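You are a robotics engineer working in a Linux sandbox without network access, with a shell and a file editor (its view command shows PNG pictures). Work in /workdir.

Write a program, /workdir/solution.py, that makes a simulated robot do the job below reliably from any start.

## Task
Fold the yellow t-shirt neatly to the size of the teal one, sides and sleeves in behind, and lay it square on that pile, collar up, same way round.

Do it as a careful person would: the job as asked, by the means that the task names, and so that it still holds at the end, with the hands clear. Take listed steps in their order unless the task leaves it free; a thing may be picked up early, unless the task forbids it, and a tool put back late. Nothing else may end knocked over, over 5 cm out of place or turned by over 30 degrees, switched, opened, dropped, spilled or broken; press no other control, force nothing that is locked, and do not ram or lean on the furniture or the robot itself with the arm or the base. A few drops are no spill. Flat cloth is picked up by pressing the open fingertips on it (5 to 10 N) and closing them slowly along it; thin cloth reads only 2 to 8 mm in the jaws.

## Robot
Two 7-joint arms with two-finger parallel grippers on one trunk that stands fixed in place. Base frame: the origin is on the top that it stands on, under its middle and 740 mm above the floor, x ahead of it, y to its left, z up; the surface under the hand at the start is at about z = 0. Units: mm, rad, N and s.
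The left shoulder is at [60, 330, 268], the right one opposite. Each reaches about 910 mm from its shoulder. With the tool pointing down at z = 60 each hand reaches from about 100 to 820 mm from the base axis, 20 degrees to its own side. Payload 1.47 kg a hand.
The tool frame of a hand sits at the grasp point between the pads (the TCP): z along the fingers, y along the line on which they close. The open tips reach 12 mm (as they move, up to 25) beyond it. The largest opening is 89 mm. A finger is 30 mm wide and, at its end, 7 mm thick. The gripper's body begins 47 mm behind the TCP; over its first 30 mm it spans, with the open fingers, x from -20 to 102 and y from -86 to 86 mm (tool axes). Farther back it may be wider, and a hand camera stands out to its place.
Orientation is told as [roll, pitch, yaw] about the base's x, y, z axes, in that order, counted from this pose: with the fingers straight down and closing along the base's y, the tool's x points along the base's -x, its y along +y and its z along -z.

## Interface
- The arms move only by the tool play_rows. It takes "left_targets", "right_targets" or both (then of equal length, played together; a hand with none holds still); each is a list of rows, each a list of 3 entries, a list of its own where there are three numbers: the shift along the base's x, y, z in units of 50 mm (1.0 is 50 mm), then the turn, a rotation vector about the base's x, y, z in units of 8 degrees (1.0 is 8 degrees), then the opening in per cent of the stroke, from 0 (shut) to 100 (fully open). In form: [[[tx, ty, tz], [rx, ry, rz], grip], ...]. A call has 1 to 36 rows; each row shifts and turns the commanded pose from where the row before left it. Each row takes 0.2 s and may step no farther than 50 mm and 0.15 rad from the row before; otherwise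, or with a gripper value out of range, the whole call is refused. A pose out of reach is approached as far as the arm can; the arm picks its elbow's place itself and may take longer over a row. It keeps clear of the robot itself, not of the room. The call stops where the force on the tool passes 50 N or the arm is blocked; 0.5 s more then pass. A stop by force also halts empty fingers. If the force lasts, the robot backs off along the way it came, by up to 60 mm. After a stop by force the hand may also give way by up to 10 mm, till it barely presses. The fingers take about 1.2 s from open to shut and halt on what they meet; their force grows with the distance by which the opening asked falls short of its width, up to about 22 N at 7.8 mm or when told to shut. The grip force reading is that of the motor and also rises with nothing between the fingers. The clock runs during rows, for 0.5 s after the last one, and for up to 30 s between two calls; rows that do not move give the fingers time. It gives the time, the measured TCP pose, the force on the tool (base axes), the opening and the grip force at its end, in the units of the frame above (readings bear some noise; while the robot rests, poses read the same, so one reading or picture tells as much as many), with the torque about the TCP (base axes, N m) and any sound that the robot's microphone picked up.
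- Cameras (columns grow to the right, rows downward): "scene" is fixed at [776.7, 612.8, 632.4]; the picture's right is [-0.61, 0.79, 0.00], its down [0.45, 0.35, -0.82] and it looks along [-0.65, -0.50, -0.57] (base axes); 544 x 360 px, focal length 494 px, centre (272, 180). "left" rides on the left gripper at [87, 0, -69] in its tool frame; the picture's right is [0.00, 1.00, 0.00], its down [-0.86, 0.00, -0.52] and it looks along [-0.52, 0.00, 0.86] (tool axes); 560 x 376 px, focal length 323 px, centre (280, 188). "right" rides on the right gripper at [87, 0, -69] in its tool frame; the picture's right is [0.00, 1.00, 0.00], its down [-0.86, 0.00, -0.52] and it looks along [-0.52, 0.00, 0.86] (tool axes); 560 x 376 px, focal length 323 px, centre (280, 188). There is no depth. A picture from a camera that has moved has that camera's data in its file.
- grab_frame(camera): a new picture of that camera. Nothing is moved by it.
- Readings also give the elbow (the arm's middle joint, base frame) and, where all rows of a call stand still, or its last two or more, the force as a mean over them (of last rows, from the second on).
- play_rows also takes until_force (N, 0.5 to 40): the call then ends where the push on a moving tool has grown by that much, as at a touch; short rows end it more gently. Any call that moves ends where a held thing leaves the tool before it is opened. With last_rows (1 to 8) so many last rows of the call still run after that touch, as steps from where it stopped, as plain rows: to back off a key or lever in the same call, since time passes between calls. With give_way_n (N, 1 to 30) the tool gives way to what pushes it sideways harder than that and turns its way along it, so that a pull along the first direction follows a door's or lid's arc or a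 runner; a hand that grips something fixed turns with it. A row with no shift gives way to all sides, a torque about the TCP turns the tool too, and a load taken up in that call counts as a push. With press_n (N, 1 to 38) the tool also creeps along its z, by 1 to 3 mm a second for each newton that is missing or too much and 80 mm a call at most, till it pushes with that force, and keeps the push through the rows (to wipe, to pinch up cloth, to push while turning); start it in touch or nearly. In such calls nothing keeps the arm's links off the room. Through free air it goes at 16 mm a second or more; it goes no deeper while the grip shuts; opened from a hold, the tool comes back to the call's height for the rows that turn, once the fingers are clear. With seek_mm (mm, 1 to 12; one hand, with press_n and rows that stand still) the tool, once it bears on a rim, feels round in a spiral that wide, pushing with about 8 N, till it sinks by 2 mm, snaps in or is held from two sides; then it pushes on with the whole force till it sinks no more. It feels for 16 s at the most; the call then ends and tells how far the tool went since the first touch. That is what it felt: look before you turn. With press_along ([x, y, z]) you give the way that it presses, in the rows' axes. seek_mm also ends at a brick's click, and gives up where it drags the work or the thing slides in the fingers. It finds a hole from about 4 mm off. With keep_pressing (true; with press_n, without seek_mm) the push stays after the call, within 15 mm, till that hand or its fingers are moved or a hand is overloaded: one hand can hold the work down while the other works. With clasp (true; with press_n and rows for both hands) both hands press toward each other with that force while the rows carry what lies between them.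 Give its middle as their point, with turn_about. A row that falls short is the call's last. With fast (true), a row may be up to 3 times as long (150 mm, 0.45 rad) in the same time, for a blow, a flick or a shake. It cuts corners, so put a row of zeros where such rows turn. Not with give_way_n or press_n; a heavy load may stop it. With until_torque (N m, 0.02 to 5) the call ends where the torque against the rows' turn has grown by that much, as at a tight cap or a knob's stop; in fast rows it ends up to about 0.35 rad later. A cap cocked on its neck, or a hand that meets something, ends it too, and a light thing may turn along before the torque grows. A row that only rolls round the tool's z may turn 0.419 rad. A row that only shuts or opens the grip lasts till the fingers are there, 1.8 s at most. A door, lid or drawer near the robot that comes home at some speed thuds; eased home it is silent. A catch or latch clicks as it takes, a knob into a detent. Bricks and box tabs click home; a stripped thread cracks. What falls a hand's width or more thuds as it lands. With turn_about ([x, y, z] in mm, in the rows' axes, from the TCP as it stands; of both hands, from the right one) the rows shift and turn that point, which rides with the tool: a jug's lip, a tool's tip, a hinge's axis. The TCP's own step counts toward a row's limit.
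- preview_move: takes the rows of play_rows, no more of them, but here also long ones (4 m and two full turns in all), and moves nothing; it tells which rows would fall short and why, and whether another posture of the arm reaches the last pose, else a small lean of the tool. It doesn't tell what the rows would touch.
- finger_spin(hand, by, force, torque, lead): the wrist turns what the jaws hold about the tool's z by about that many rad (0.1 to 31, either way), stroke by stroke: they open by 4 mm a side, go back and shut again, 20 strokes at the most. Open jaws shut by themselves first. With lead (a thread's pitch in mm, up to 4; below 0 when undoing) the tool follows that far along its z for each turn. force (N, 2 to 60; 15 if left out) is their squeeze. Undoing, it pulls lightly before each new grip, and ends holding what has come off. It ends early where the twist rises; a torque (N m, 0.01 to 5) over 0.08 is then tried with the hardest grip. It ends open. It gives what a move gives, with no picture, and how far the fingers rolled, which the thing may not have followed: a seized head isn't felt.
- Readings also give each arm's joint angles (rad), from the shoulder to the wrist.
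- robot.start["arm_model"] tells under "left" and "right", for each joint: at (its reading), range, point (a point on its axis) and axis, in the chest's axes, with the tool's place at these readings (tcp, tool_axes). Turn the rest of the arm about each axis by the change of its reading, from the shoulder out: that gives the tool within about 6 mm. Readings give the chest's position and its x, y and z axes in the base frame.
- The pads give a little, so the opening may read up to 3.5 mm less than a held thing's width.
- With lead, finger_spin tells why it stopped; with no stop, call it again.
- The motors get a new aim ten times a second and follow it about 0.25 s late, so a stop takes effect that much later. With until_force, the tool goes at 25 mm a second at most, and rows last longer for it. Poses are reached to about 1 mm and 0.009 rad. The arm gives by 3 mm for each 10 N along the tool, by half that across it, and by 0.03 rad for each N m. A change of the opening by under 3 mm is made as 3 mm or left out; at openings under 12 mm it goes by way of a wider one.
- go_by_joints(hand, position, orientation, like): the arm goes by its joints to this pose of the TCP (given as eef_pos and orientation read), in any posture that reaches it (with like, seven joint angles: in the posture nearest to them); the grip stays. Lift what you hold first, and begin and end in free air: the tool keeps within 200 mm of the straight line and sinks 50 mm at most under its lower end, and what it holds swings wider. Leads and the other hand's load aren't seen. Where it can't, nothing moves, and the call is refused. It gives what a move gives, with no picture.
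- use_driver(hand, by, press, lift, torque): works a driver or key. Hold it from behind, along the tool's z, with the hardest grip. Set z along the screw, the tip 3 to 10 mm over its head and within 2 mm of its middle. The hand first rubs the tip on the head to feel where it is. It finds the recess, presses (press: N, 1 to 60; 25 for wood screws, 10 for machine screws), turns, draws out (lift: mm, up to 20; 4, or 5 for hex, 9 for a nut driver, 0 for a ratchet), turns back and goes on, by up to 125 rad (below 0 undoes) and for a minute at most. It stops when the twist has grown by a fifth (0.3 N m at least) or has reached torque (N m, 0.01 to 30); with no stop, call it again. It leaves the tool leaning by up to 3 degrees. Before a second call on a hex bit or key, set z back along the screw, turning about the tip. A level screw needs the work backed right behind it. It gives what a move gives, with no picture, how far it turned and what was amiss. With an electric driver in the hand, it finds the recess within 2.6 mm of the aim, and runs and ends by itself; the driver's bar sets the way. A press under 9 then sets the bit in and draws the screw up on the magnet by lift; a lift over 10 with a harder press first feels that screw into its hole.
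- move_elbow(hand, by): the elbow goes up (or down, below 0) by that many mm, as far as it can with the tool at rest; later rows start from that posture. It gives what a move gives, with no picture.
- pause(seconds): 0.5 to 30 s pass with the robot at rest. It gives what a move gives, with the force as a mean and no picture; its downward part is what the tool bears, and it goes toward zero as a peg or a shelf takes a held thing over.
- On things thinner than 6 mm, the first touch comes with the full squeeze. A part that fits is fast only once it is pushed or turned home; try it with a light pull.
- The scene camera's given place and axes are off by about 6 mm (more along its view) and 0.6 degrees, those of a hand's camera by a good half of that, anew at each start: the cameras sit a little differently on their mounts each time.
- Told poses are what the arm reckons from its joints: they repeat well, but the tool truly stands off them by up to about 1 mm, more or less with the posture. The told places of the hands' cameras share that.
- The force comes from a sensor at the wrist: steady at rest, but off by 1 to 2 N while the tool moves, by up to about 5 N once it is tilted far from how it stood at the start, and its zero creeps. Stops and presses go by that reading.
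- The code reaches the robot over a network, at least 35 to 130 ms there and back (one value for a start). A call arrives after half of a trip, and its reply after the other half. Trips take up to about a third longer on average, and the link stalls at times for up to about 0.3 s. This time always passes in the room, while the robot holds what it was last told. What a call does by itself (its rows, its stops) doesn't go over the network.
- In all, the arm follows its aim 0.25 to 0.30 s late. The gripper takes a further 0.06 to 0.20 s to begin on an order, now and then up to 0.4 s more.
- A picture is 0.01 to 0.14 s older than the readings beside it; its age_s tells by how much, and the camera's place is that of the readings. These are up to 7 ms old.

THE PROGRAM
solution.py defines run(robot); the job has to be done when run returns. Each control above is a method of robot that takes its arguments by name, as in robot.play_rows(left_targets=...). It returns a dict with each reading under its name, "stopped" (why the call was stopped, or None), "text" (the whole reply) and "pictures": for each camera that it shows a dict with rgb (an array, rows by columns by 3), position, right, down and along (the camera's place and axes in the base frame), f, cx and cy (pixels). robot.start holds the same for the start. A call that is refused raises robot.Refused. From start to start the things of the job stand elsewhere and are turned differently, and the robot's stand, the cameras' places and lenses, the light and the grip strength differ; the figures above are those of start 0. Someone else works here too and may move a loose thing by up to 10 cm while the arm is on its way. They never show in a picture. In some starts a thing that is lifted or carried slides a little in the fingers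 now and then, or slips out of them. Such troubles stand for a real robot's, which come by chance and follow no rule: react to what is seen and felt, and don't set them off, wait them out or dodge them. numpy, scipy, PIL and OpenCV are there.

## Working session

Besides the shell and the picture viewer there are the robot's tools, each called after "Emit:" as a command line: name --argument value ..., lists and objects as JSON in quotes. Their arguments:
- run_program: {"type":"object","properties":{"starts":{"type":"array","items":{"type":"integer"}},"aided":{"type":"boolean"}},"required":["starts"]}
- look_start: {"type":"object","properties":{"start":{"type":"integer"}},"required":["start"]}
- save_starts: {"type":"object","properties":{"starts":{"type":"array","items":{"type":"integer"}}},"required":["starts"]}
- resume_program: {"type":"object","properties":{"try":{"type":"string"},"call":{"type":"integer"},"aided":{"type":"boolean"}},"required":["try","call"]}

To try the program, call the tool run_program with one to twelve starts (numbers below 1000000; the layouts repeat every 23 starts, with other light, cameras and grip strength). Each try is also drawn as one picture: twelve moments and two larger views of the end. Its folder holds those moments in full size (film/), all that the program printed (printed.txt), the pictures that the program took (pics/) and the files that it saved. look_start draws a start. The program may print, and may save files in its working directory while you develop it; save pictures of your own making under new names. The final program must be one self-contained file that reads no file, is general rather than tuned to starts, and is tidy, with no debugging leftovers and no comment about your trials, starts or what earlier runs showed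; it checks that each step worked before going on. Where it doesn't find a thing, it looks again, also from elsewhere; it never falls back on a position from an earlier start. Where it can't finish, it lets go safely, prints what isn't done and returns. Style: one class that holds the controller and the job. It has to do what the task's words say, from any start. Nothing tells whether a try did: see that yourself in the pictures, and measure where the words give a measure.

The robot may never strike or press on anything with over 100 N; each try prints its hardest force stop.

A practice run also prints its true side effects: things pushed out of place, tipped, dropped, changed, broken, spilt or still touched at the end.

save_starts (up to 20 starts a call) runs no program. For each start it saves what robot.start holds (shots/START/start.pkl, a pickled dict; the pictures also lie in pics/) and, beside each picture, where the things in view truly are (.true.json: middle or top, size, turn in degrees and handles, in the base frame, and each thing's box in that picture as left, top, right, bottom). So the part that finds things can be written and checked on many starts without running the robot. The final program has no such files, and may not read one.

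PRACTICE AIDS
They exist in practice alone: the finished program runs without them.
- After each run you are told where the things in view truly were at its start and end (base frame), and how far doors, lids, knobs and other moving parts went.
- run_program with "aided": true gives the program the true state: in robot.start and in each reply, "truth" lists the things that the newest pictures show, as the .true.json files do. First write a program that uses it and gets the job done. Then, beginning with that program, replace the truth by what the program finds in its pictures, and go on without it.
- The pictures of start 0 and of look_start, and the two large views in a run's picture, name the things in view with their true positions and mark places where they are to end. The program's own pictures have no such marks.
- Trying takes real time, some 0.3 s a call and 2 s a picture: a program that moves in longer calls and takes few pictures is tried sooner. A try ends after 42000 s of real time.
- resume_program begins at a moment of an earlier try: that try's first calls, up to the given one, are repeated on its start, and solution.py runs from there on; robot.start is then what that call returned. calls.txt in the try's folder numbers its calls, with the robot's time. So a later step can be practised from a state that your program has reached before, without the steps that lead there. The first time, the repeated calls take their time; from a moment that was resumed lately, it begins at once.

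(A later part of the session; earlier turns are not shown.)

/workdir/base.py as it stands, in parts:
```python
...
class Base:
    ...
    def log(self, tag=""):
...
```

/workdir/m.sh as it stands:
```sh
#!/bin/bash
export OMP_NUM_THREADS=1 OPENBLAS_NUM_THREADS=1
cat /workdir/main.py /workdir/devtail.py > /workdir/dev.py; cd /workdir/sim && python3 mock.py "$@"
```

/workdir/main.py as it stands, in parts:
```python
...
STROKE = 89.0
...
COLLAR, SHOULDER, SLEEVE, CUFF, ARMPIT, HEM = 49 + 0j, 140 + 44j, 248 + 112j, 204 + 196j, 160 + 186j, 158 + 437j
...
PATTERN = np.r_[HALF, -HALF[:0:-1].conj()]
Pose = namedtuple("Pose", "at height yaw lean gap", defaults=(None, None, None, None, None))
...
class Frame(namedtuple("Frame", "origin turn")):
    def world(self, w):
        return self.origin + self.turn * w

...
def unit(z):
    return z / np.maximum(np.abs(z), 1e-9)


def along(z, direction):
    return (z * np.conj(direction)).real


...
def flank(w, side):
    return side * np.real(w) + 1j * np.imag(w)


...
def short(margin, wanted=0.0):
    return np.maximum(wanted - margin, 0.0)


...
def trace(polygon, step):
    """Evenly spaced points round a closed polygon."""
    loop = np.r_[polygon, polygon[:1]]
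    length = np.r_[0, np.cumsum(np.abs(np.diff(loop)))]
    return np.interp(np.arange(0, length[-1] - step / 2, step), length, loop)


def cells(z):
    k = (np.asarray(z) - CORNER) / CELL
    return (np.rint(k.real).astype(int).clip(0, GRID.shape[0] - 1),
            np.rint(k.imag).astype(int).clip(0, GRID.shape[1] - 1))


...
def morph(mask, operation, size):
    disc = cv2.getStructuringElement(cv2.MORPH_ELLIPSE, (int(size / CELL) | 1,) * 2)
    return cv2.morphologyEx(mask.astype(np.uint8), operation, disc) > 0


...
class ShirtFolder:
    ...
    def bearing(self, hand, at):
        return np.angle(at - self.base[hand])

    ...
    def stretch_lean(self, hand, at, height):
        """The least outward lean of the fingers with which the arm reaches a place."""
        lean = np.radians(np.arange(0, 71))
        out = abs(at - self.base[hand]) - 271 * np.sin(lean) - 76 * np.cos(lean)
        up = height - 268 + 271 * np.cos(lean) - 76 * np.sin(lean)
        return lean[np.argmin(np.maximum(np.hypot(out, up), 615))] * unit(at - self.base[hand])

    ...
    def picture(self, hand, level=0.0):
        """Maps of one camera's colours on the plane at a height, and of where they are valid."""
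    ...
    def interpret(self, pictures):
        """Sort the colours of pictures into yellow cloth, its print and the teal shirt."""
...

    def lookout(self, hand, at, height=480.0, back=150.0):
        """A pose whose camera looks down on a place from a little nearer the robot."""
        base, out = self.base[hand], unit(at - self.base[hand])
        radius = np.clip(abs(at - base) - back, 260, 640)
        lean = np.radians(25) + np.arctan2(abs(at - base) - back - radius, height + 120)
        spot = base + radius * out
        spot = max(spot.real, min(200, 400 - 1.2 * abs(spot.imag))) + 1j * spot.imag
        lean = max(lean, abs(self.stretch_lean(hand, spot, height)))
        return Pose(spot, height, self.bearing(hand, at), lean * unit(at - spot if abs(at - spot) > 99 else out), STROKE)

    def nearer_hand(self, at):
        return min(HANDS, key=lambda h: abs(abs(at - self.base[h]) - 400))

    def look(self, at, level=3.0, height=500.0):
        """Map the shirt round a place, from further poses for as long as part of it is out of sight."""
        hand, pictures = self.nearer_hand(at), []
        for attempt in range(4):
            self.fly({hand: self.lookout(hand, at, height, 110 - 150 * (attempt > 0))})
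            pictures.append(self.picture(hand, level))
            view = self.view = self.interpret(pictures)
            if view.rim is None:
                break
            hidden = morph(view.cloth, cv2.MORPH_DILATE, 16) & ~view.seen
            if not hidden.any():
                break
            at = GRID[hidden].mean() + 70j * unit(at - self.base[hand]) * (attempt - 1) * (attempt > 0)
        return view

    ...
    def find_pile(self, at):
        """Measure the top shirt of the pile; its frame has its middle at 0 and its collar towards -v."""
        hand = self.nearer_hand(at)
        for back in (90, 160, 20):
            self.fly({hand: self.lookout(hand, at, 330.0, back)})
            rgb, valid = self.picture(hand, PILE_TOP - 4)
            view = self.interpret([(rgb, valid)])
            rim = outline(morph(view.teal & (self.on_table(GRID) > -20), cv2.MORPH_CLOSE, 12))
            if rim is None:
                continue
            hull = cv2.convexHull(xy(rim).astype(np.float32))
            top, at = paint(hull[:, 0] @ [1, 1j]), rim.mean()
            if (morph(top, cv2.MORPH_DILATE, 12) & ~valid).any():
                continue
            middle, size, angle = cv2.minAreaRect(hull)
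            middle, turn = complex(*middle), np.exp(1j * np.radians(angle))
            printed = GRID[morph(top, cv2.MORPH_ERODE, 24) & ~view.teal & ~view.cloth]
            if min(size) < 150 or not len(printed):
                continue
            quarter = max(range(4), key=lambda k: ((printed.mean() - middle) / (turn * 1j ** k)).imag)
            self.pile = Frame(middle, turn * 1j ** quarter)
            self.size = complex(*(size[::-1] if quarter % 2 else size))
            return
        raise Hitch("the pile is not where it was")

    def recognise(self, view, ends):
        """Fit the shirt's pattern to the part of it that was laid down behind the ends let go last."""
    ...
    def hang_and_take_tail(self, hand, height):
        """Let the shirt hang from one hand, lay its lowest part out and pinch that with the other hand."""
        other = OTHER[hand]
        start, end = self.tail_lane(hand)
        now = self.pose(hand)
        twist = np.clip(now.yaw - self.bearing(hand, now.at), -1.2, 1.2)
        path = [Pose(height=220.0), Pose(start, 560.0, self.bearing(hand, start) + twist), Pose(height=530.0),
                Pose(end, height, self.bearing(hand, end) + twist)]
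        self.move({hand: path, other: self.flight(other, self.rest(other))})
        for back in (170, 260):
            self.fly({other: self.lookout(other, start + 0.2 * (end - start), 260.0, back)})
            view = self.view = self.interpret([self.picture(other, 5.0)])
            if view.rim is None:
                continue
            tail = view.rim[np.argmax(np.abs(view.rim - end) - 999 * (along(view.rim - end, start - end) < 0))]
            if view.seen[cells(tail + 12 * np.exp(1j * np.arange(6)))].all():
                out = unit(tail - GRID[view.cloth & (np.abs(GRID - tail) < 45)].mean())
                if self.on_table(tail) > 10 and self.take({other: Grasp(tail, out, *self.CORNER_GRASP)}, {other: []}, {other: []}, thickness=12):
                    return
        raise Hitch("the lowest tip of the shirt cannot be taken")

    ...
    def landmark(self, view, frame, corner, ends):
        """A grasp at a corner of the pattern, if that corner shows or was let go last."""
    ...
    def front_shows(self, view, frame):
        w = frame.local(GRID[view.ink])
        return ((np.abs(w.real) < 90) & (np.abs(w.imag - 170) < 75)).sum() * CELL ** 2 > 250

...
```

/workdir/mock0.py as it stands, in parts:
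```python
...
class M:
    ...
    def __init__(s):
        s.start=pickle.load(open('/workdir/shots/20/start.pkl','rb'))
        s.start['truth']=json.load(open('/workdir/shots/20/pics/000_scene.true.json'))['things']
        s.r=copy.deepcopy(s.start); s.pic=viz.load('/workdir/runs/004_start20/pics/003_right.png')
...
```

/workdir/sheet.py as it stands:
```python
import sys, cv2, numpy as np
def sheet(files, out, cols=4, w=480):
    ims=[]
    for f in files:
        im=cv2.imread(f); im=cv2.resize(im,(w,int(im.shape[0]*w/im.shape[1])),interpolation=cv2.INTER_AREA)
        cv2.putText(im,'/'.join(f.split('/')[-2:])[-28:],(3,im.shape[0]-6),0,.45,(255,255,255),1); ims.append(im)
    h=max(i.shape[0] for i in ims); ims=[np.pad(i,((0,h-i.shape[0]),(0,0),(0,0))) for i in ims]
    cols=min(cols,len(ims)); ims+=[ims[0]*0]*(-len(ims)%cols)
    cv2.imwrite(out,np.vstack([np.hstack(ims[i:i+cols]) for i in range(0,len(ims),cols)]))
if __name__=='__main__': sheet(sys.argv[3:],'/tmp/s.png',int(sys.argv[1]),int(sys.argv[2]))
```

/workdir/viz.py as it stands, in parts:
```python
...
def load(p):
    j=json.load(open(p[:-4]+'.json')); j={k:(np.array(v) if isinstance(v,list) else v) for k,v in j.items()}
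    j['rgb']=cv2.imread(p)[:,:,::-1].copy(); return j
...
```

View /tmp/s.png

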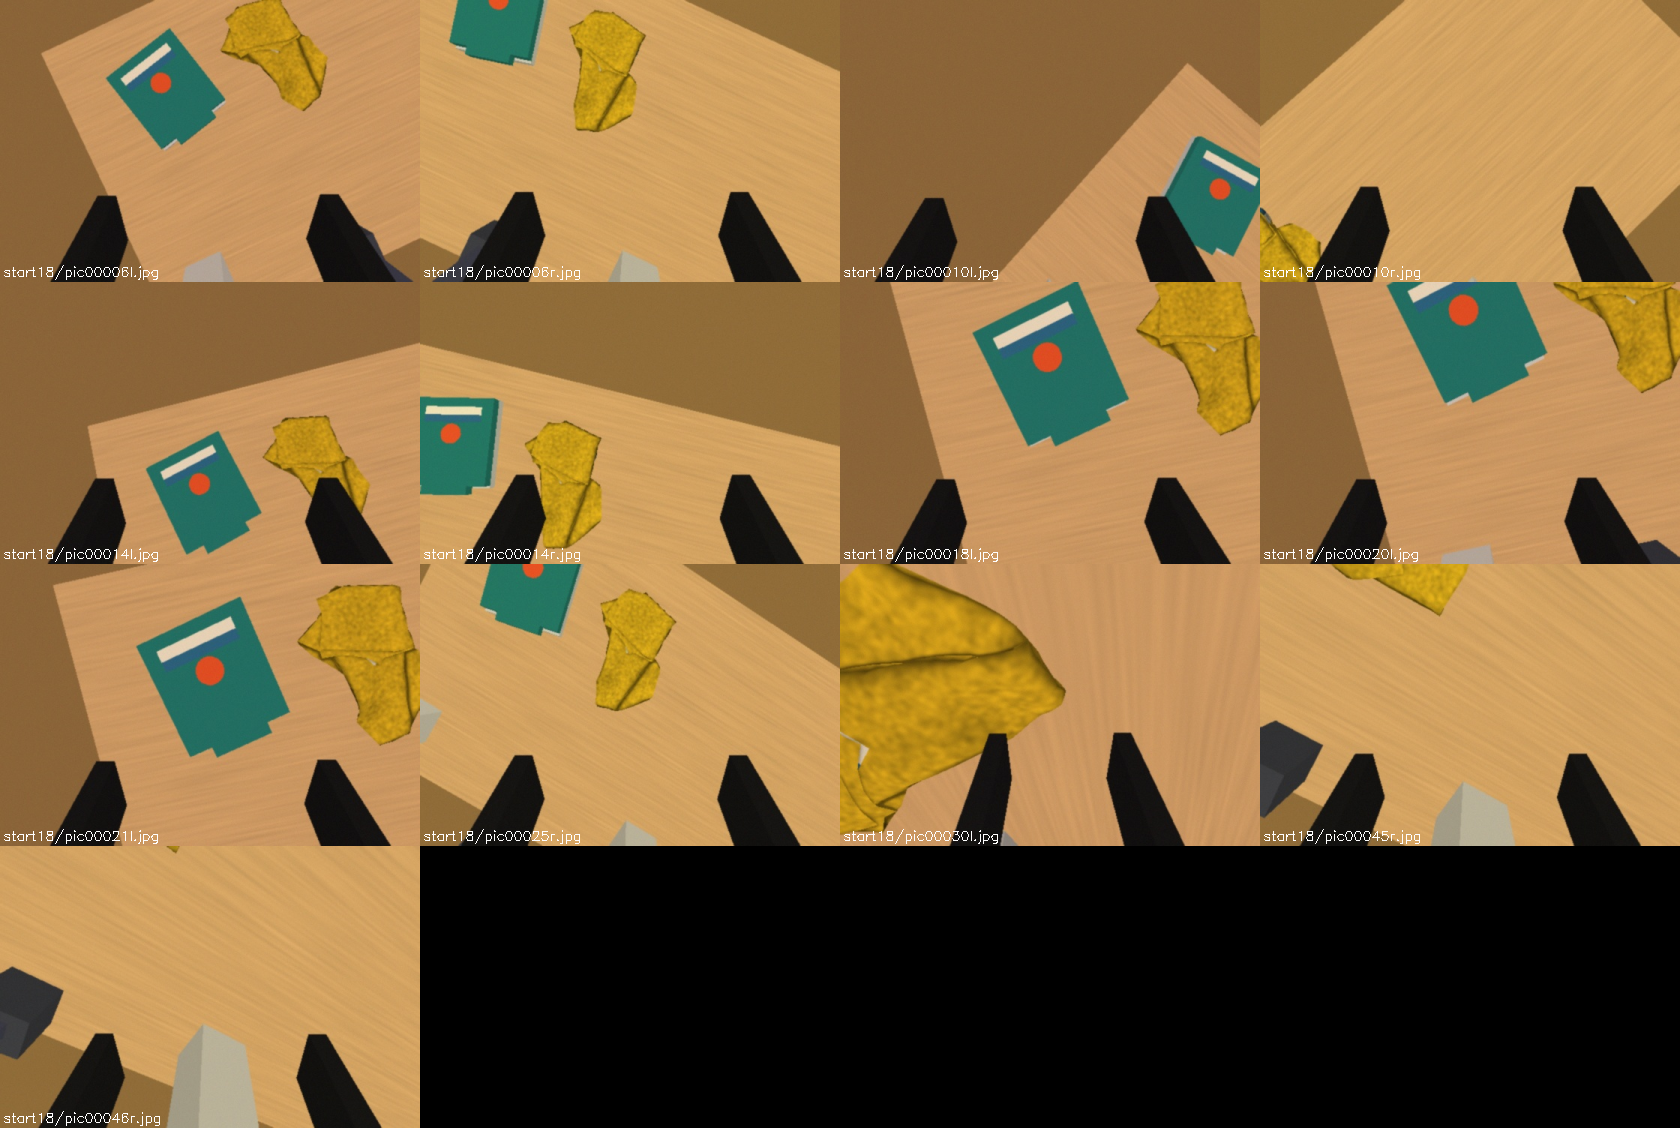

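```bash
cd /workdir && python3 - <<'E'
s=open('main.py').read()
a=s.index("    def lookout(");b=s.index("    def nearer_hand")
s=s[:a]+'''    def lookout(self, hand, at, height, back=40.0):
        """A pose, so far back towards the arm's base, from which the camera sees a place above the fingers."""
        base, out = self.base[hand], unit(at - self.base[hand])
        spot = base + np.clip(abs(at - base) - back, 260, 640) * out
        spot = max(spot.real, min(200, 400 - 1.2 * abs(spot.imag))) + 1j * spot.imag
        sight = at - spot - 42 * out
        lean = np.radians(22) * out + unit(sight) * np.arctan2(abs(sight), height + 120)
        lean += out * short(along(lean, out), abs(self.stretch_lean(hand, spot, height)))
        return Pose(spot, height, self.bearing(hand, at), lean, STROKE)

'''+s[b:]
s=s.replace("self.lookout(hand, at, height, 110 - 150 * (attempt > 0))","self.lookout(hand, at, height)")
s=s.replace("for back in (90, 160, 20):","for back in (40, 100, -20):")
s=s.replace("for back in (170, 260):","for back in (140, 220):").replace("start + 0.2 * (end - start), 260.0, back","start + 0.3 * (end - start), 300.0, back")
open('main.py','w').write(s)
E
./m.sh "[18,20]"; cat /tmp/mock/start18/log.txt | cut -c1-200 | tail -n +8 | head -70
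```

```text
18 L18 FAIL t=90 act=51 prev=14 wall=27 {'edges': [-391.0, -190.0, -331.0, -87.0], 'neck': [-409, 66], 'top': 22, 'red': 0, 'fill': 0.03} | EXC Hitch('the hem cannot be taken') | []
20 L20 FAIL t=285 act=153 prev=39 wall=79 {'edges': [-16.0, 33.0, 44.0, 57.0], 'neck': [55, 110], 'top': 68, 'red': 1176, 'fill': 0.66} |  | []
  #20 [4|27.4] spread/open_out/take n=22 L[341, -57, 99] F[0, 0, 0] w50.0/0 R[259, -567, 324] F[0, 0, 0] w89.0/0
  sight left (336-56j) (-2+2j)
  #22 [4|28.4] spread/open_out/take n=2 L[339, -55, 49] F[0, 0, 0] w50.0/0
  #23 [4|29.3] spread/open_out/take/pinch n=2 L[339, -55, 33] F[0, 0, 0] w50.0/0
  #24 [4|30.2] spread/open_out/take/pinch n=2 L[339, -55, 23] F[0, 0, 7] w50.0/0
  #25 [5|32.1] spread/open_out/take/pinch n=7 L[360, -60, 25] F[0, 0, 7] w5.0/20
  #26 [7|37.8] spread/open_out/hang_and_take_tail n=26 L[360, 130, 214] F[0, 0, 0] w5.0/20 R[259, -568, 324] F[0, 0, 0] w89.0/0
  #28 [9|42.2] spread/open_out/hang_and_take_tail/fly n=19 R[259, -183, 320] F[0, 0, 0] w89.0/0
  #31 [11|44.9] spread/open_out/hang_and_take_tail/take n=10 R[440, -88, 99] F[0, 0, 0] w50.0/0
  sight right (444-92j) (-2+0j)
  #33 [11|45.9] spread/open_out/hang_and_take_tail/take n=2 R[438, -88, 39] F[0, 0, 0] w50.0/0
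  #34 [12|46.8] spread/open_out/hang_and_take_tail/take/pinch n=2 R[438, -88, 24] F[0, 0, 4] w50.0/0
  #35 [13|48.7] spread/open_out/hang_and_take_tail/take/pinch n=7 R[423, -73, 25] F[0, 0, 7] w5.7/20
  #36 [14|50.5] spread/open_out n=3 L[360, 130, 214] F[0, 0, 0] w70.0/0
  #37 [16|57.2] spread/open_out/hang_and_take_tail n=31 L[259, 568, 324] F[0, 0, 0] w89.0/0 R[285, -190, 284] F[0, 0, 0] w5.7/20
  #39 [18|61.6] spread/open_out/hang_and_take_tail/fly n=19 L[215, 136, 321] F[0, 0, 0] w89.0/0
  #42 [19|64.3] spread/open_out/hang_and_take_tail/take n=10 L[300, 75, 99] F[0, 0, 0] w50.0/0
  sight left (301+80j) (-2-4j)
  #44 [20|65.3] spread/open_out/hang_and_take_tail/take n=2 L[298, 71, 39] F[0, 0, 0] w50.0/0
  #45 [20|66.2] spread/open_out/hang_and_take_tail/take/pinch n=2 L[298, 71, 24] F[0, 0, 4] w50.0/0
  #46 [21|68.1] spread/open_out/hang_and_take_tail/take/pinch n=7 L[293, 50, 25] F[0, 0, 7] w6.4/20
  plan span 460 (1, 0) cost 0 at (360-150j) way -110 side 1
  #47 [23|74.0] spread/open_out/lay_out n=27 L[304, 296, 384] F[9, -3, 0] w6.4/20 R[677, 146, 378] F[-9, 3, 0] w5.7/20
  #48 [23|74.8] spread/open_out/lay_out n=2 L[300, 298, 384] F[11, -5, 0] w6.4/20 R[681, 145, 378] F[-11, 5, 0] w5.7/20 STOP stopped in row 1 (right hand): the force on the tool changed by as much as 
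  #49 [25|78.3] spread/open_out/lay_out n=15 L[167, -80, 31] F[9, -3, 0] w6.4/20 R[553, -220, 31] F[-9, 3, 0] w5.7/20
  #50 [25|79.2] spread/open_out/lay_out/release n=2 L[167, -80, 31] F[0, 0, 0] w30.0/0 R[553, -220, 31] F[0, 0, 0] w30.0/0
  #51 [26|80.7] spread/open_out/lay_out/release n=5 L[157, -108, 106] F[0, 0, 0] w30.0/0 R[543, -248, 106] F[0, 0, 0] w30.0/0
  #53 [26|87.5] spread/look/fly n=31 L[382, 42, 522] F[0, 0, 0] w89.0/0 R[259, -568, 324] F[0, 0, 0] w89.0/0
  #56 [26|89.6] spread/look/fly n=7 L[479, -138, 521] F[0, 0, 0] w89.0/0 R[259, -568, 324] F[0, 0, 0] w89.0/0
NOTE 2 spread score=476.0 hems=[1.0, 1.0] sleeves=[1.0, 0.0] front=1.0 flat=0.0 ends=[(167.1-79.7j), (553-220.2j)] at (500-344j) 132
  plan span 282 (-1,) cost 11 at (645-45j) way 20 side -1
  plan span 282 (1,) cost 1 at (210+45j) way 150 side 1
  #58 preview spread/lay_by_hem/lay_out/take/approach/feasible: would fall short: row 5 (right: the arm would meet the robot's body)
  #59 preview spread/lay_by_hem/lay_out/take/approach/feasible: would fall short: row 4 (right: stretched or joint at its end [0.22, -0.05, 0.32, 2.32, 0.02, 0.87, 3.05] short by 0 mm)
Traceback (most recent call last):
  File "/workdir/dev.py", line 1035, in run
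    job.run()
    ~~~~~~~^^
  File "/workdir/dev.py", line 917, in run
    frame = self.spread(at)
  File "/workdir/dev.py", line 800, in spread
    ends = self.lay_by_hem(hems, frame, front_up)
  File "/workdir/dev.py", line 774, in lay_by_hem
    raise Hitch("the hem cannot be taken")
solution.Hitch: the hem cannot be taken

NOTE 3 end 
```

```bash
cd /workdir && grep -E "NOTE|plan|preview" /tmp/mock/start20/log.txt | cut -c1-220; python3 sheet.py 4 420 /tmp/mock/start18/note02.png /tmp/mock/start20/note*.png
```

```text
NOTE 1 spread score=-2120.0 hems=[0.0, 0.0] sleeves=[0.0, 0.0] front=0.0 flat=0.0 ends=None at (782-227j) 144
  plan span 460 (1, 0) cost 0 at (360+150j) way 110 side 1
NOTE 2 spread score=808.0 hems=[1.0, 0.0] sleeves=[1.0, 1.0] front=0.0 flat=0.0 ends=[(554.8+220.9j), (165.3+79.1j)] at (299-115j) 68
  plan span 450 (1, -1) cost 0 at (345+150j) way 110 side 1
  #60 preview spread/lay_out/take/approach/feasible: would fall short: row 7 (right: stretched or joint at its end [-0.16, 0.46, 0.69, 1.84, -0.34, 0.92, -3.05] short by 0 mm)
  plan span 460 (1, 0) cost 0 at (360+150j) way 110 side 1
NOTE 3 spread score=840.0 hems=[1.0, 0.0] sleeves=[1.0, 1.0] front=1.0 flat=0.0 ends=[(557.3+221.8j), (162.7+78.1j)] at (306-120j) 69
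  plan span 450 (1, -1) cost 0 at (345+150j) way 110 side 1
NOTE 4 spread score=828.0 hems=[1.0, 1.0] sleeves=[1.0, 1.0] front=0.0 flat=0.0 ends=[(533.3+218.5j), (156.6+81.4j)] at (314+270j) -73
  plan span 282 (1,) cost 1 at (225+15j) way 170 side 1
  plan span 282 (-1,) cost 4 at (615+45j) way 20 side -1
NOTE 5 spread score=1096.0 hems=[1.0, 1.0] sleeves=[1.0, 1.0] front=0.0 flat=1.0 ends=[(566.7+177.6j), (663.2-87.6j)] at (230-93j) 20
NOTE 6 side agree=0.92 box=[325.02, 439.46] at (232-93j) 18
NOTE 7 side agree=0.93 box=[176.73, 438.06] at (230-87j) 19
  #157 preview fold_half/flip/take/approach/feasible: would fall short: row 4 (the arm would meet the other arm)
  #158 preview fold_half/flip/take/approach/feasible: would fall short: row 4 (the arm would meet the other arm)
  #159 preview fold_half/flip/take/approach/feasible: would fall short: row 4 (the arm would meet the other arm)
NOTE 8 half agree=0.8 box=[190.34, 217.89] at (223-85j) 19
NOTE 9 pile low=[-29.72, 48.87] high=[13.46, 44.96] at (394+280j) -22
```

View /tmp/s.png

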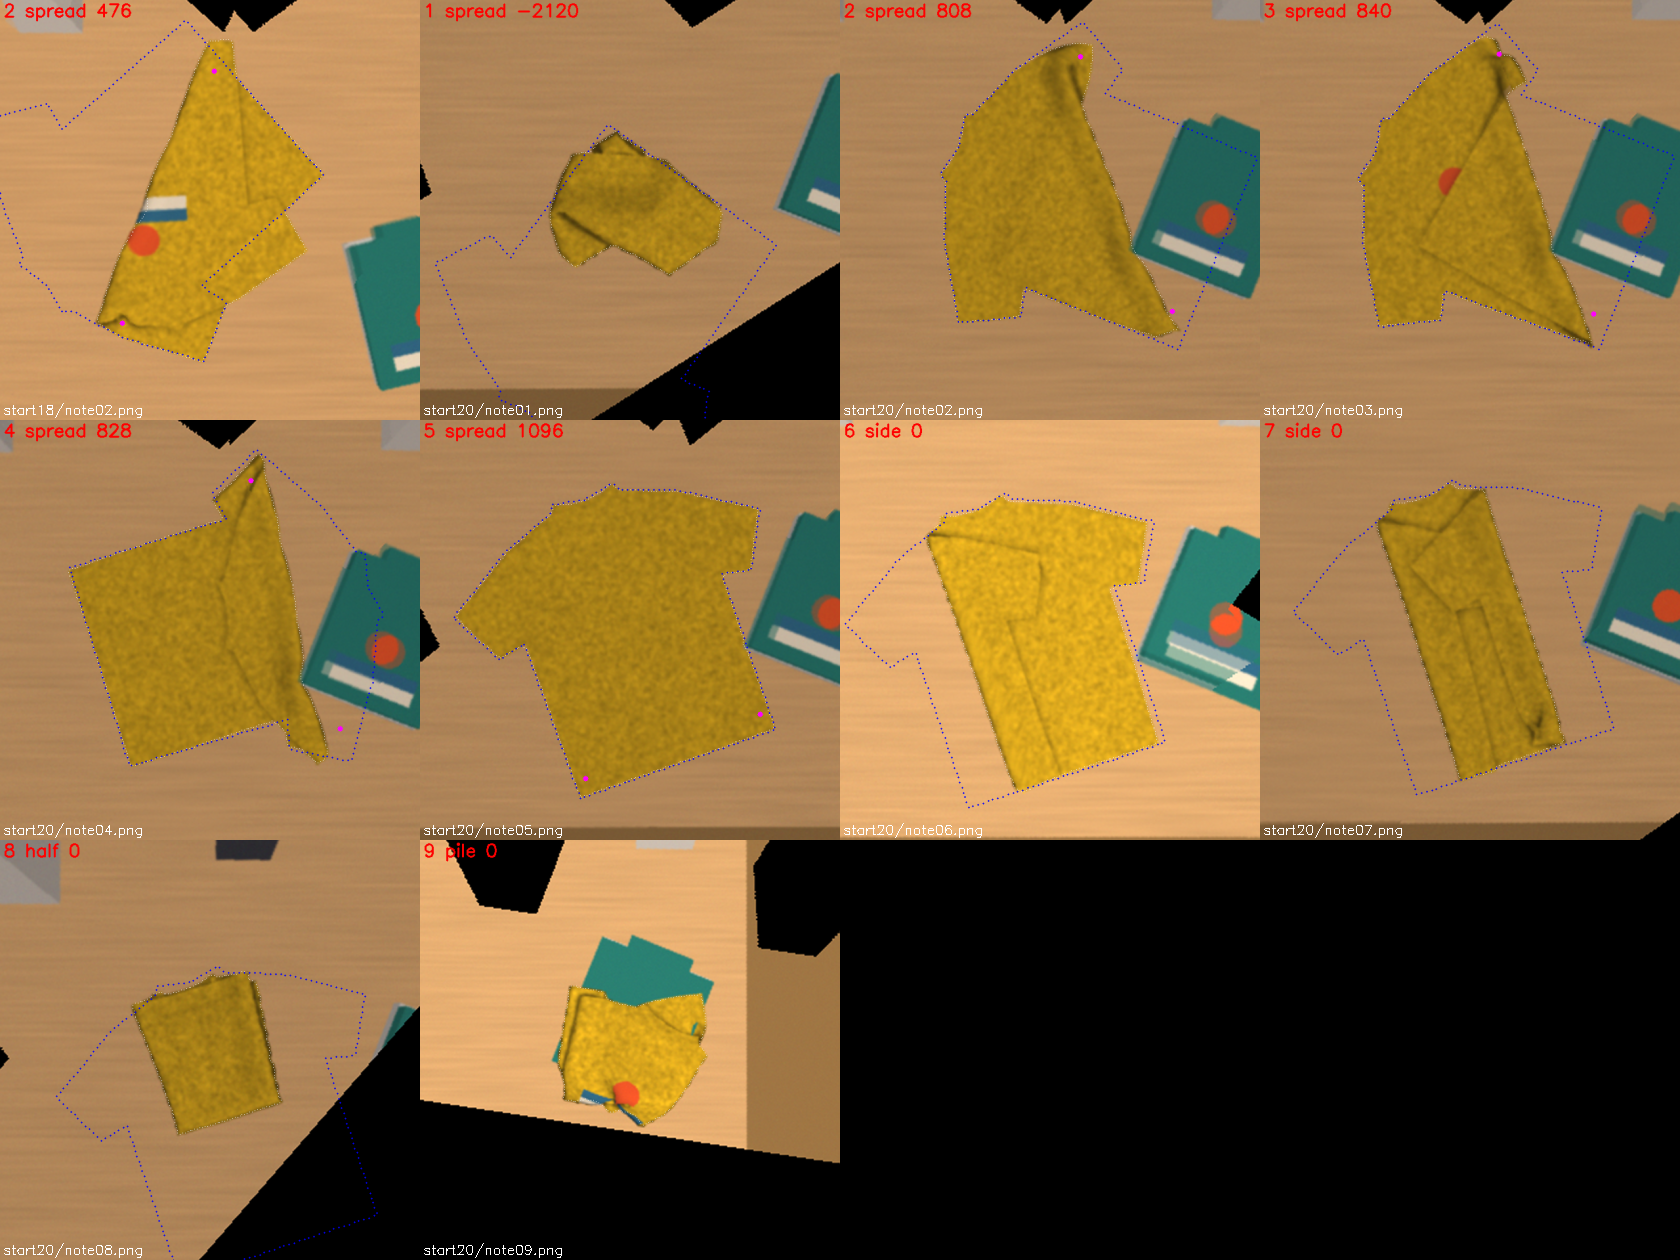

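```bash
cd /workdir && ls /tmp/mock/start20/film*; tail -32 /tmp/mock/start20/log.txt | cut -c1-200
```

```text
/tmp/mock/start20/film0.png
/tmp/mock/start20/film1.png
/tmp/mock/start20/film2.png
/tmp/mock/start20/film3.png
  #152 [58|230.6] check/look/fly n=19 L[259, 567, 324] F[0, 0, 0] w89.0/0 R[299, -93, 522] F[0, 0, 0] w89.0/0
  #155 [59|232.9] check/look/fly n=8 L[259, 568, 324] F[0, 0, 0] w89.0/0 R[544, 7, 522] F[0, 0, 0] w89.0/0
NOTE 7 side agree=0.93 box=[176.73, 438.06] at (230-87j) 19
  #157 preview fold_half/flip/take/approach/feasible: would fall short: row 4 (the arm would meet the other arm)
  #158 preview fold_half/flip/take/approach/feasible: would fall short: row 4 (the arm would meet the other arm)
  #159 preview fold_half/flip/take/approach/feasible: would fall short: row 4 (the arm would meet the other arm)
  #161 [59|237.7] fold_half/flip/take n=19 L[619, 113, 99] F[0, 0, 0] w40.0/0 R[667, -14, 99] F[0, 0, 0] w40.0/0
  sight right (668-14j) 2j
  sight left (620+113j) (2-4j)
  #164 [59|238.8] fold_half/flip/take n=2 L[621, 109, 37] F[0, 0, 0] w40.0/0 R[668, -12, 37] F[0, 0, 0] w40.0/0
  #165 [60|239.7] fold_half/flip/take/pinch n=2 L[621, 109, 25] F[0, 0, 6] w40.0/0 R[668, -12, 24] F[0, 0, 6] w40.0/0
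  #166 [61|241.6] fold_half/flip/take/pinch n=7 L[606, 104, 25] F[1, -2, 7] w5.9/20 R[652, -17, 25] F[-1, 2, 7] w5.7/20
  #167 [63|246.1] fold_half/flip n=20 L[265, -11, 44] F[1, -2, 0] w5.9/20 R[301, -135, 44] F[-1, 2, 0] w5.7/20
  #168 [64|247.0] fold_half/flip/release n=2 L[265, -11, 44] F[0, 0, 0] w30.0/0 R[301, -135, 44] F[0, 0, 0] w30.0/0
  #169 [64|248.5] fold_half/flip/release n=5 L[231, -23, 119] F[0, 0, 0] w30.0/0 R[267, -147, 119] F[0, 0, 0] w30.0/0
  #171 [64|253.5] check/look/fly n=22 L[259, 567, 324] F[0, 0, 0] w89.0/0 R[256, -104, 522] F[0, 0, 0] w89.0/0
NOTE 8 half agree=0.8 box=[190.34, 217.89] at (223-85j) 19
  #174 [64|258.0] stack/find_pile/find_pile/fly n=19 L[345, 287, 352] F[0, 0, 0] w89.0/0 R[259, -568, 324] F[0, 0, 0] w89.0/0
  pile (394+280j) yaw 68 size (189+229j) edges [(0, np.float64(742.0)), (90, np.float64(470.0))]
  #177 [65|261.3] stack/take n=13 L[439, -14, 99] F[0, 0, 0] w48.0/0 R[259, -567, 324] F[0, 0, 0] w89.0/0
  sight left (439-14j) (-4-2j)
  #179 [65|262.3] stack/take n=2 L[435, -16, 49] F[0, 0, 0] w48.0/0
  #180 [65|263.2] stack/take/pinch n=2 L[435, -16, 33] F[0, 0, 0] w48.0/0
  #181 [65|264.1] stack/take/pinch n=2 L[435, -16, 26] F[0, 0, 7] w48.0/0
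  #182 [67|266.0] stack/take/pinch n=7 L[416, -23, 25] F[0, 0, 7] w5.0/20
  #183 [70|272.5] stack n=30 L[268, 331, 324] F[0, 0, 0] w5.0/20
  #184 [72|275.6] stack n=13 L[484, 243, 78] F[0, 0, 0] w5.0/20
  #185 [73|276.5] stack/release n=2 L[484, 243, 78] F[0, 0, 32] w30.0/0
  #186 [74|277.8] stack/release n=4 L[507, 234, 153] F[0, 0, 0] w30.0/0
  #188 [76|281.6] look/fly n=16 L[346, 287, 402] F[0, 0, 0] w89.0/0 R[259, -568, 324] F[0, 0, 0] w89.0/0
NOTE 9 pile low=[-29.72, 48.87] high=[13.46, 44.96] at (394+280j) -22
  #191 [78|284.9] park n=13 L[259, 568, 324] F[0, 0, 0] w89.0/0 R[259, -568, 324] F[0, 0, 0] w89.0/0
```

View /tmp/mock/start20/film3.png

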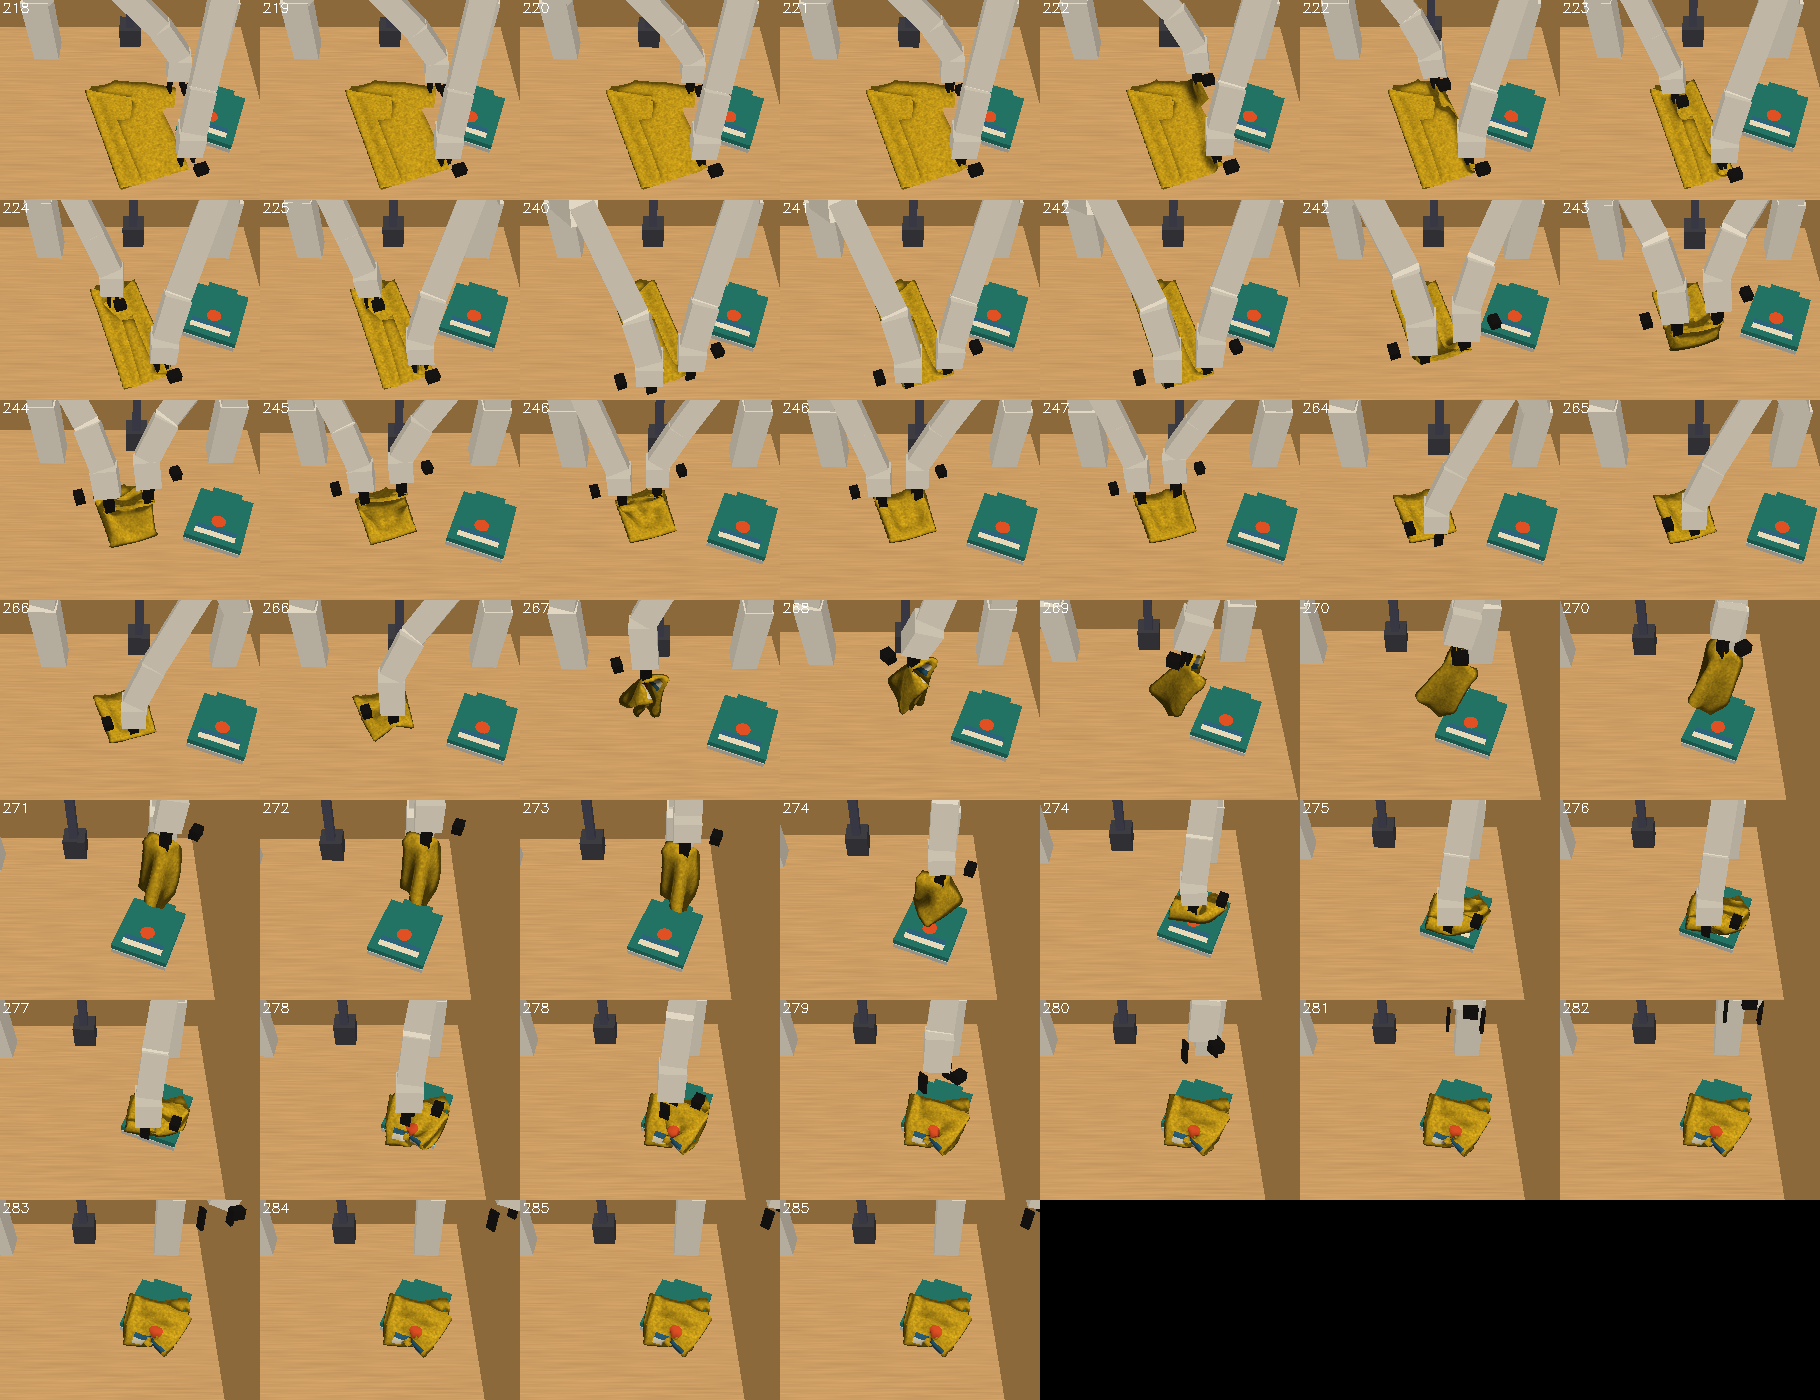

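```bash
cd /workdir && cat viz.py && ls runs/ | grep 006 && ls runs/006_start20 runs/006_start20/pics && tail -22 runs/006_start20/log.txt | cut -c1-260
```

```text
import json,numpy as np,cv2,glob,os
def load(p):
    j=json.load(open(p[:-4]+'.json')); j={k:(np.array(v) if isinstance(v,list) else v) for k,v in j.items()}
    j['rgb']=cv2.imread(p)[:,:,::-1].copy(); return j
def proj(c,P):
    d=np.asarray(P,float)-c['position']; z=d@c['along']
    return np.stack([c['cx']+c['f']*(d@c['right'])/z,c['cy']+c['f']*(d@c['down'])/z],-1)
def ortho(c,x0,x1,y0,y1,s=1.0,z=0):
    # image: rows = x (growing down), cols = y (growing right)
    X,Y=np.meshgrid(np.arange(x0,x1,s),np.arange(y0,y1,s),indexing='ij')
    uv=proj(c,np.stack([X,Y,np.full_like(X,z)],-1).astype(float)).astype(np.float32)
    return cv2.remap(c['rgb'],uv[...,0]-.5,uv[...,1]-.5,cv2.INTER_CUBIC)
def sheet(ims,cols,path,size=None,labels=None):
    out=[]
    for i,m in enumerate(ims):
        m=m if size is None else cv2.resize(m,size,interpolation=cv2.INTER_AREA)
        m=np.ascontiguousarray(m)
        if labels: cv2.putText(m,str(labels[i]),(4,16),0,.55,(255,0,0),2)
        out.append(m)
    while len(out)%cols: out.append(np.zeros_like(out[0]))
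    cv2.imwrite(path,np.vstack([np.hstack(out[i:i+cols]) for i in range(0,len(out),cols)])[:,:,::-1])
006_start112
006_start135
006_start158
006_start181
006_start20
006_start204
006_start227
006_start250
006_start273
006_start43
006_start66
006_start89
runs/006_start20:
calls.txt
film
film.png
log.txt
pics
printed.txt
solution.py

runs/006_start20/pics:
000_left.json
000_left.png
000_right.json
000_right.png
000_scene.json
000_scene.png
003_left.json
003_left.png
004_right.json
004_right.png
033_left.json
033_left.png
034_scene.json
034_scene.png
036_left.json
036_left.png
037_scene.json
037_scene.png
046_right.json
046_right.png
047_scene.json
047_scene.png
049_right.json
049_right.png
050_scene.json
050_scene.png
057_scene.json
057_scene.png
059_scene.json
059_scene.png
060_left.json
060_left.png
061_right.json
061_right.png
066_left.json
066_left.png
067_right.json
067_right.png
068_scene.json
068_scene.png
     right [560.1, -326.7, 466.9] F [-0.2, 2.0, -0.6] w 4.0 27.7 q [0.414, -0.311, -0.445, 1.866, 0.206, 1.042, -0.623]
     T {'centre': [554.0, -145.0, 368.0], 'corners': [[546.0, 96.0, 455.0], [541.0, -329.0, 433.0], [593.0, -335.0, 362.0], [570.0, 91.0, 414.0]], 'top_z': 472.0, 'own_corners': [[554.0, -25.0, 217.0], [586.0, 70.0, 454.0], [584.0, -125.0, 238.0], [583.0, -318
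[  3723 |   90.3] taut stop=stopped in row 1 (right hand): the force on the tool changed by as muc
     left [559.4, 100.0, 470.1] F [-0.2, -3.4, -0.6] w 4.0 27.6 q [0.435, -0.178, -0.024, 1.792, 0.082, 0.915, -0.147]
     right [560.0, -340.0, 466.8] F [-0.3, 3.6, -0.4] w 4.0 27.7 q [0.407, -0.309, -0.469, 1.859, 0.22, 1.052, -0.656]
     T {'centre': [551.0, -144.0, 378.0], 'corners': [[546.0, 109.0, 455.0], [547.0, -347.0, 446.0], [585.0, -344.0, 360.0], [582.0, 88.0, 460.0]], 'top_z': 472.0, 'own_corners': [[530.0, -30.0, 233.0], [585.0, 83.0, 454.0], [568.0, -116.0, 257.0], [570.0, -31
[  3895 |   94.7] laid stop=
     left [220.9, 95.9, 44.9] F [0.4, -1.5, -0.2] w 4.0 28.3 q [0.665, -0.225, 0.346, 2.896, 0.166, 0.469, 0.852]
     right [234.4, -335.3, 53.2] F [-0.1, 1.5, 0.0] w 3.6 28.1 q [0.742, -1.719, -1.375, 3.161, -1.381, 1.707, 0.742]
     T {'centre': [258.0, -142.0, 13.0], 'corners': [[189.0, 102.0, 12.0], [221.0, -359.0, 14.0], [356.0, -326.0, 11.0], [399.0, -18.0, 10.0]], 'top_z': 49.0, 'own_corners': [[391.0, -16.0, 2.0], [237.0, 94.0, 14.0], [385.0, -116.0, 10.0], [344.0, -325.0, 14.0
[  3969 |  100.9] clear stop=
     left [478.7, 59.9, 479.5] F [0.0, 0.5, -0.1] w 88.8 0.2 q [0.572, -0.278, 0.049, 1.812, -0.141, 1.091, 0.304]
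     right [479.2, -279.6, 480.7] F [-0.2, -0.1, -0.2] w 88.8 0.1 q [1.662, -1.077, -0.686, 1.925, -0.965, 1.597, 0.492]
     T {'centre': [252.0, -142.0, 7.0], 'corners': [[173.0, 102.0, 9.0], [173.0, -358.0, 20.0], [354.0, -326.0, 11.0], [399.0, -18.0, 10.0]], 'top_z': 36.0, 'own_corners': [[391.0, -16.0, 2.0], [217.0, 106.0, 9.0], [386.0, -116.0, 10.0], [342.0, -325.0, 14.0]]
[  3976 |  100.9] p1 stop=
     left [478.7, 59.9, 479.5] F [0.0, 0.5, -0.1] w 88.8 0.2 q [0.572, -0.278, 0.049, 1.812, -0.141, 1.091, 0.304]
     right [479.2, -279.6, 480.7] F [-0.2, -0.1, -0.2] w 88.8 0.1 q [1.662, -1.077, -0.686, 1.925, -0.965, 1.597, 0.492]
     T {'centre': [252.0, -142.0, 7.0], 'corners': [[173.0, 102.0, 9.0], [173.0, -358.0, 20.0], [354.0, -326.0, 11.0], [399.0, -18.0, 10.0]], 'top_z': 36.0, 'own_corners': [[391.0, -16.0, 2.0], [217.0, 106.0, 9.0], [386.0, -116.0, 10.0], [342.0, -325.0, 14.0]]
[  3980 |  100.9] p2 stop=
     left [478.7, 59.9, 479.5] F [0.0, 0.5, -0.1] w 88.8 0.2 q [0.572, -0.278, 0.049, 1.812, -0.141, 1.091, 0.304]
     right [479.2, -279.6, 480.7] F [-0.2, -0.1, -0.2] w 88.8 0.1 q [1.662, -1.077, -0.686, 1.925, -0.965, 1.597, 0.492]
     T {'centre': [252.0, -142.0, 7.0], 'corners': [[173.0, 102.0, 9.0], [173.0, -358.0, 20.0], [354.0, -326.0, 11.0], [399.0, -18.0, 10.0]], 'top_z': 36.0, 'own_corners': [[391.0, -16.0, 2.0], [217.0, 106.0, 9.0], [386.0, -116.0, 10.0], [342.0, -325.0, 14.0]]
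```

```bash
cd /workdir && cat > t_rec.py <<'E'
import glob, re, pickle, numpy as np, cv2, viz, sys
exec(open('main.py').read())
class R:
    start = pickle.load(open('shots/20/start.pkl','rb'))
    def grab_frame(s, camera): return dict(pictures={camera: s.shot})
ims=[]
for d in sorted(glob.glob('runs/006_*')):
    r=R(); j=ShirtFolder(r); j.edges=[(1,738),(1j,470)]
    L=open(d+'/log.txt').read()
    m=re.findall(r'laid stop=.*\n +left \[([-\d.]+), ([-\d.]+).*\n +right \[([-\d.]+), ([-\d.]+)',L)
    if not m: continue
    m=list(map(float,m[-1])); ends=[complex(*m[:2]),complex(*m[2:])]
    r.shot=viz.load(sorted(glob.glob(d+'/pics/*right.png'))[-1]); P=[j.picture('right',3.)]
    v=j.interpret(P)
    if (morph(v.cloth,cv2.MORPH_DILATE,16)&~v.seen).any():
        r.shot=viz.load(sorted(glob.glob(d+'/pics/*left.png'))[-1]); P.append(j.picture('left',3.)); v=j.interpret(P)
    score,frame,agree=j.recognise(v,ends)
    hems,sl=([j.landmark(v,frame,flank(w,s),ends) for s in (1,-1)] for w in (HEM,SLEEVE))
    im=(sum(p[0]*p[1][...,None] for p in P)/np.maximum(sum(1*p[1] for p in P),1)[...,None]).clip(0,255).astype(np.uint8)
    im=cv2.resize(im,None,fx=2,fy=2)
    def dots(z,c,s=0):
        for a,b in zip(*cells(np.atleast_1d(z))): cv2.circle(im,(2*int(b),2*int(a)),s,c,-1)
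    dots(v.rim,(255,255,255),1); dots(frame.world(trace(PATTERN,8.)),(0,0,255),2); dots(np.array(ends),(255,0,255),5)
    for g,c in zip(hems+sl,[(255,0,0)]*2+[(0,160,0)]*2):
        if g: dots(g.edge-g.out*np.arange(0,35,3),c,3)
    a,b=cells(v.rim.mean()); im=np.pad(im,((320,320),(320,320),(0,0)))[2*a:2*a+640,2*b:2*b+640].copy()
    cv2.putText(im,f'{d[14:]} {score:.0f} front {j.front_shows(v,frame)}',(5,25),0,.9,(255,0,0),2); ims.append(im)
viz.sheet(ims,4,'/tmp/s.png',(450,450))
E
python3 t_rec.py
```

```text
(no output)
```

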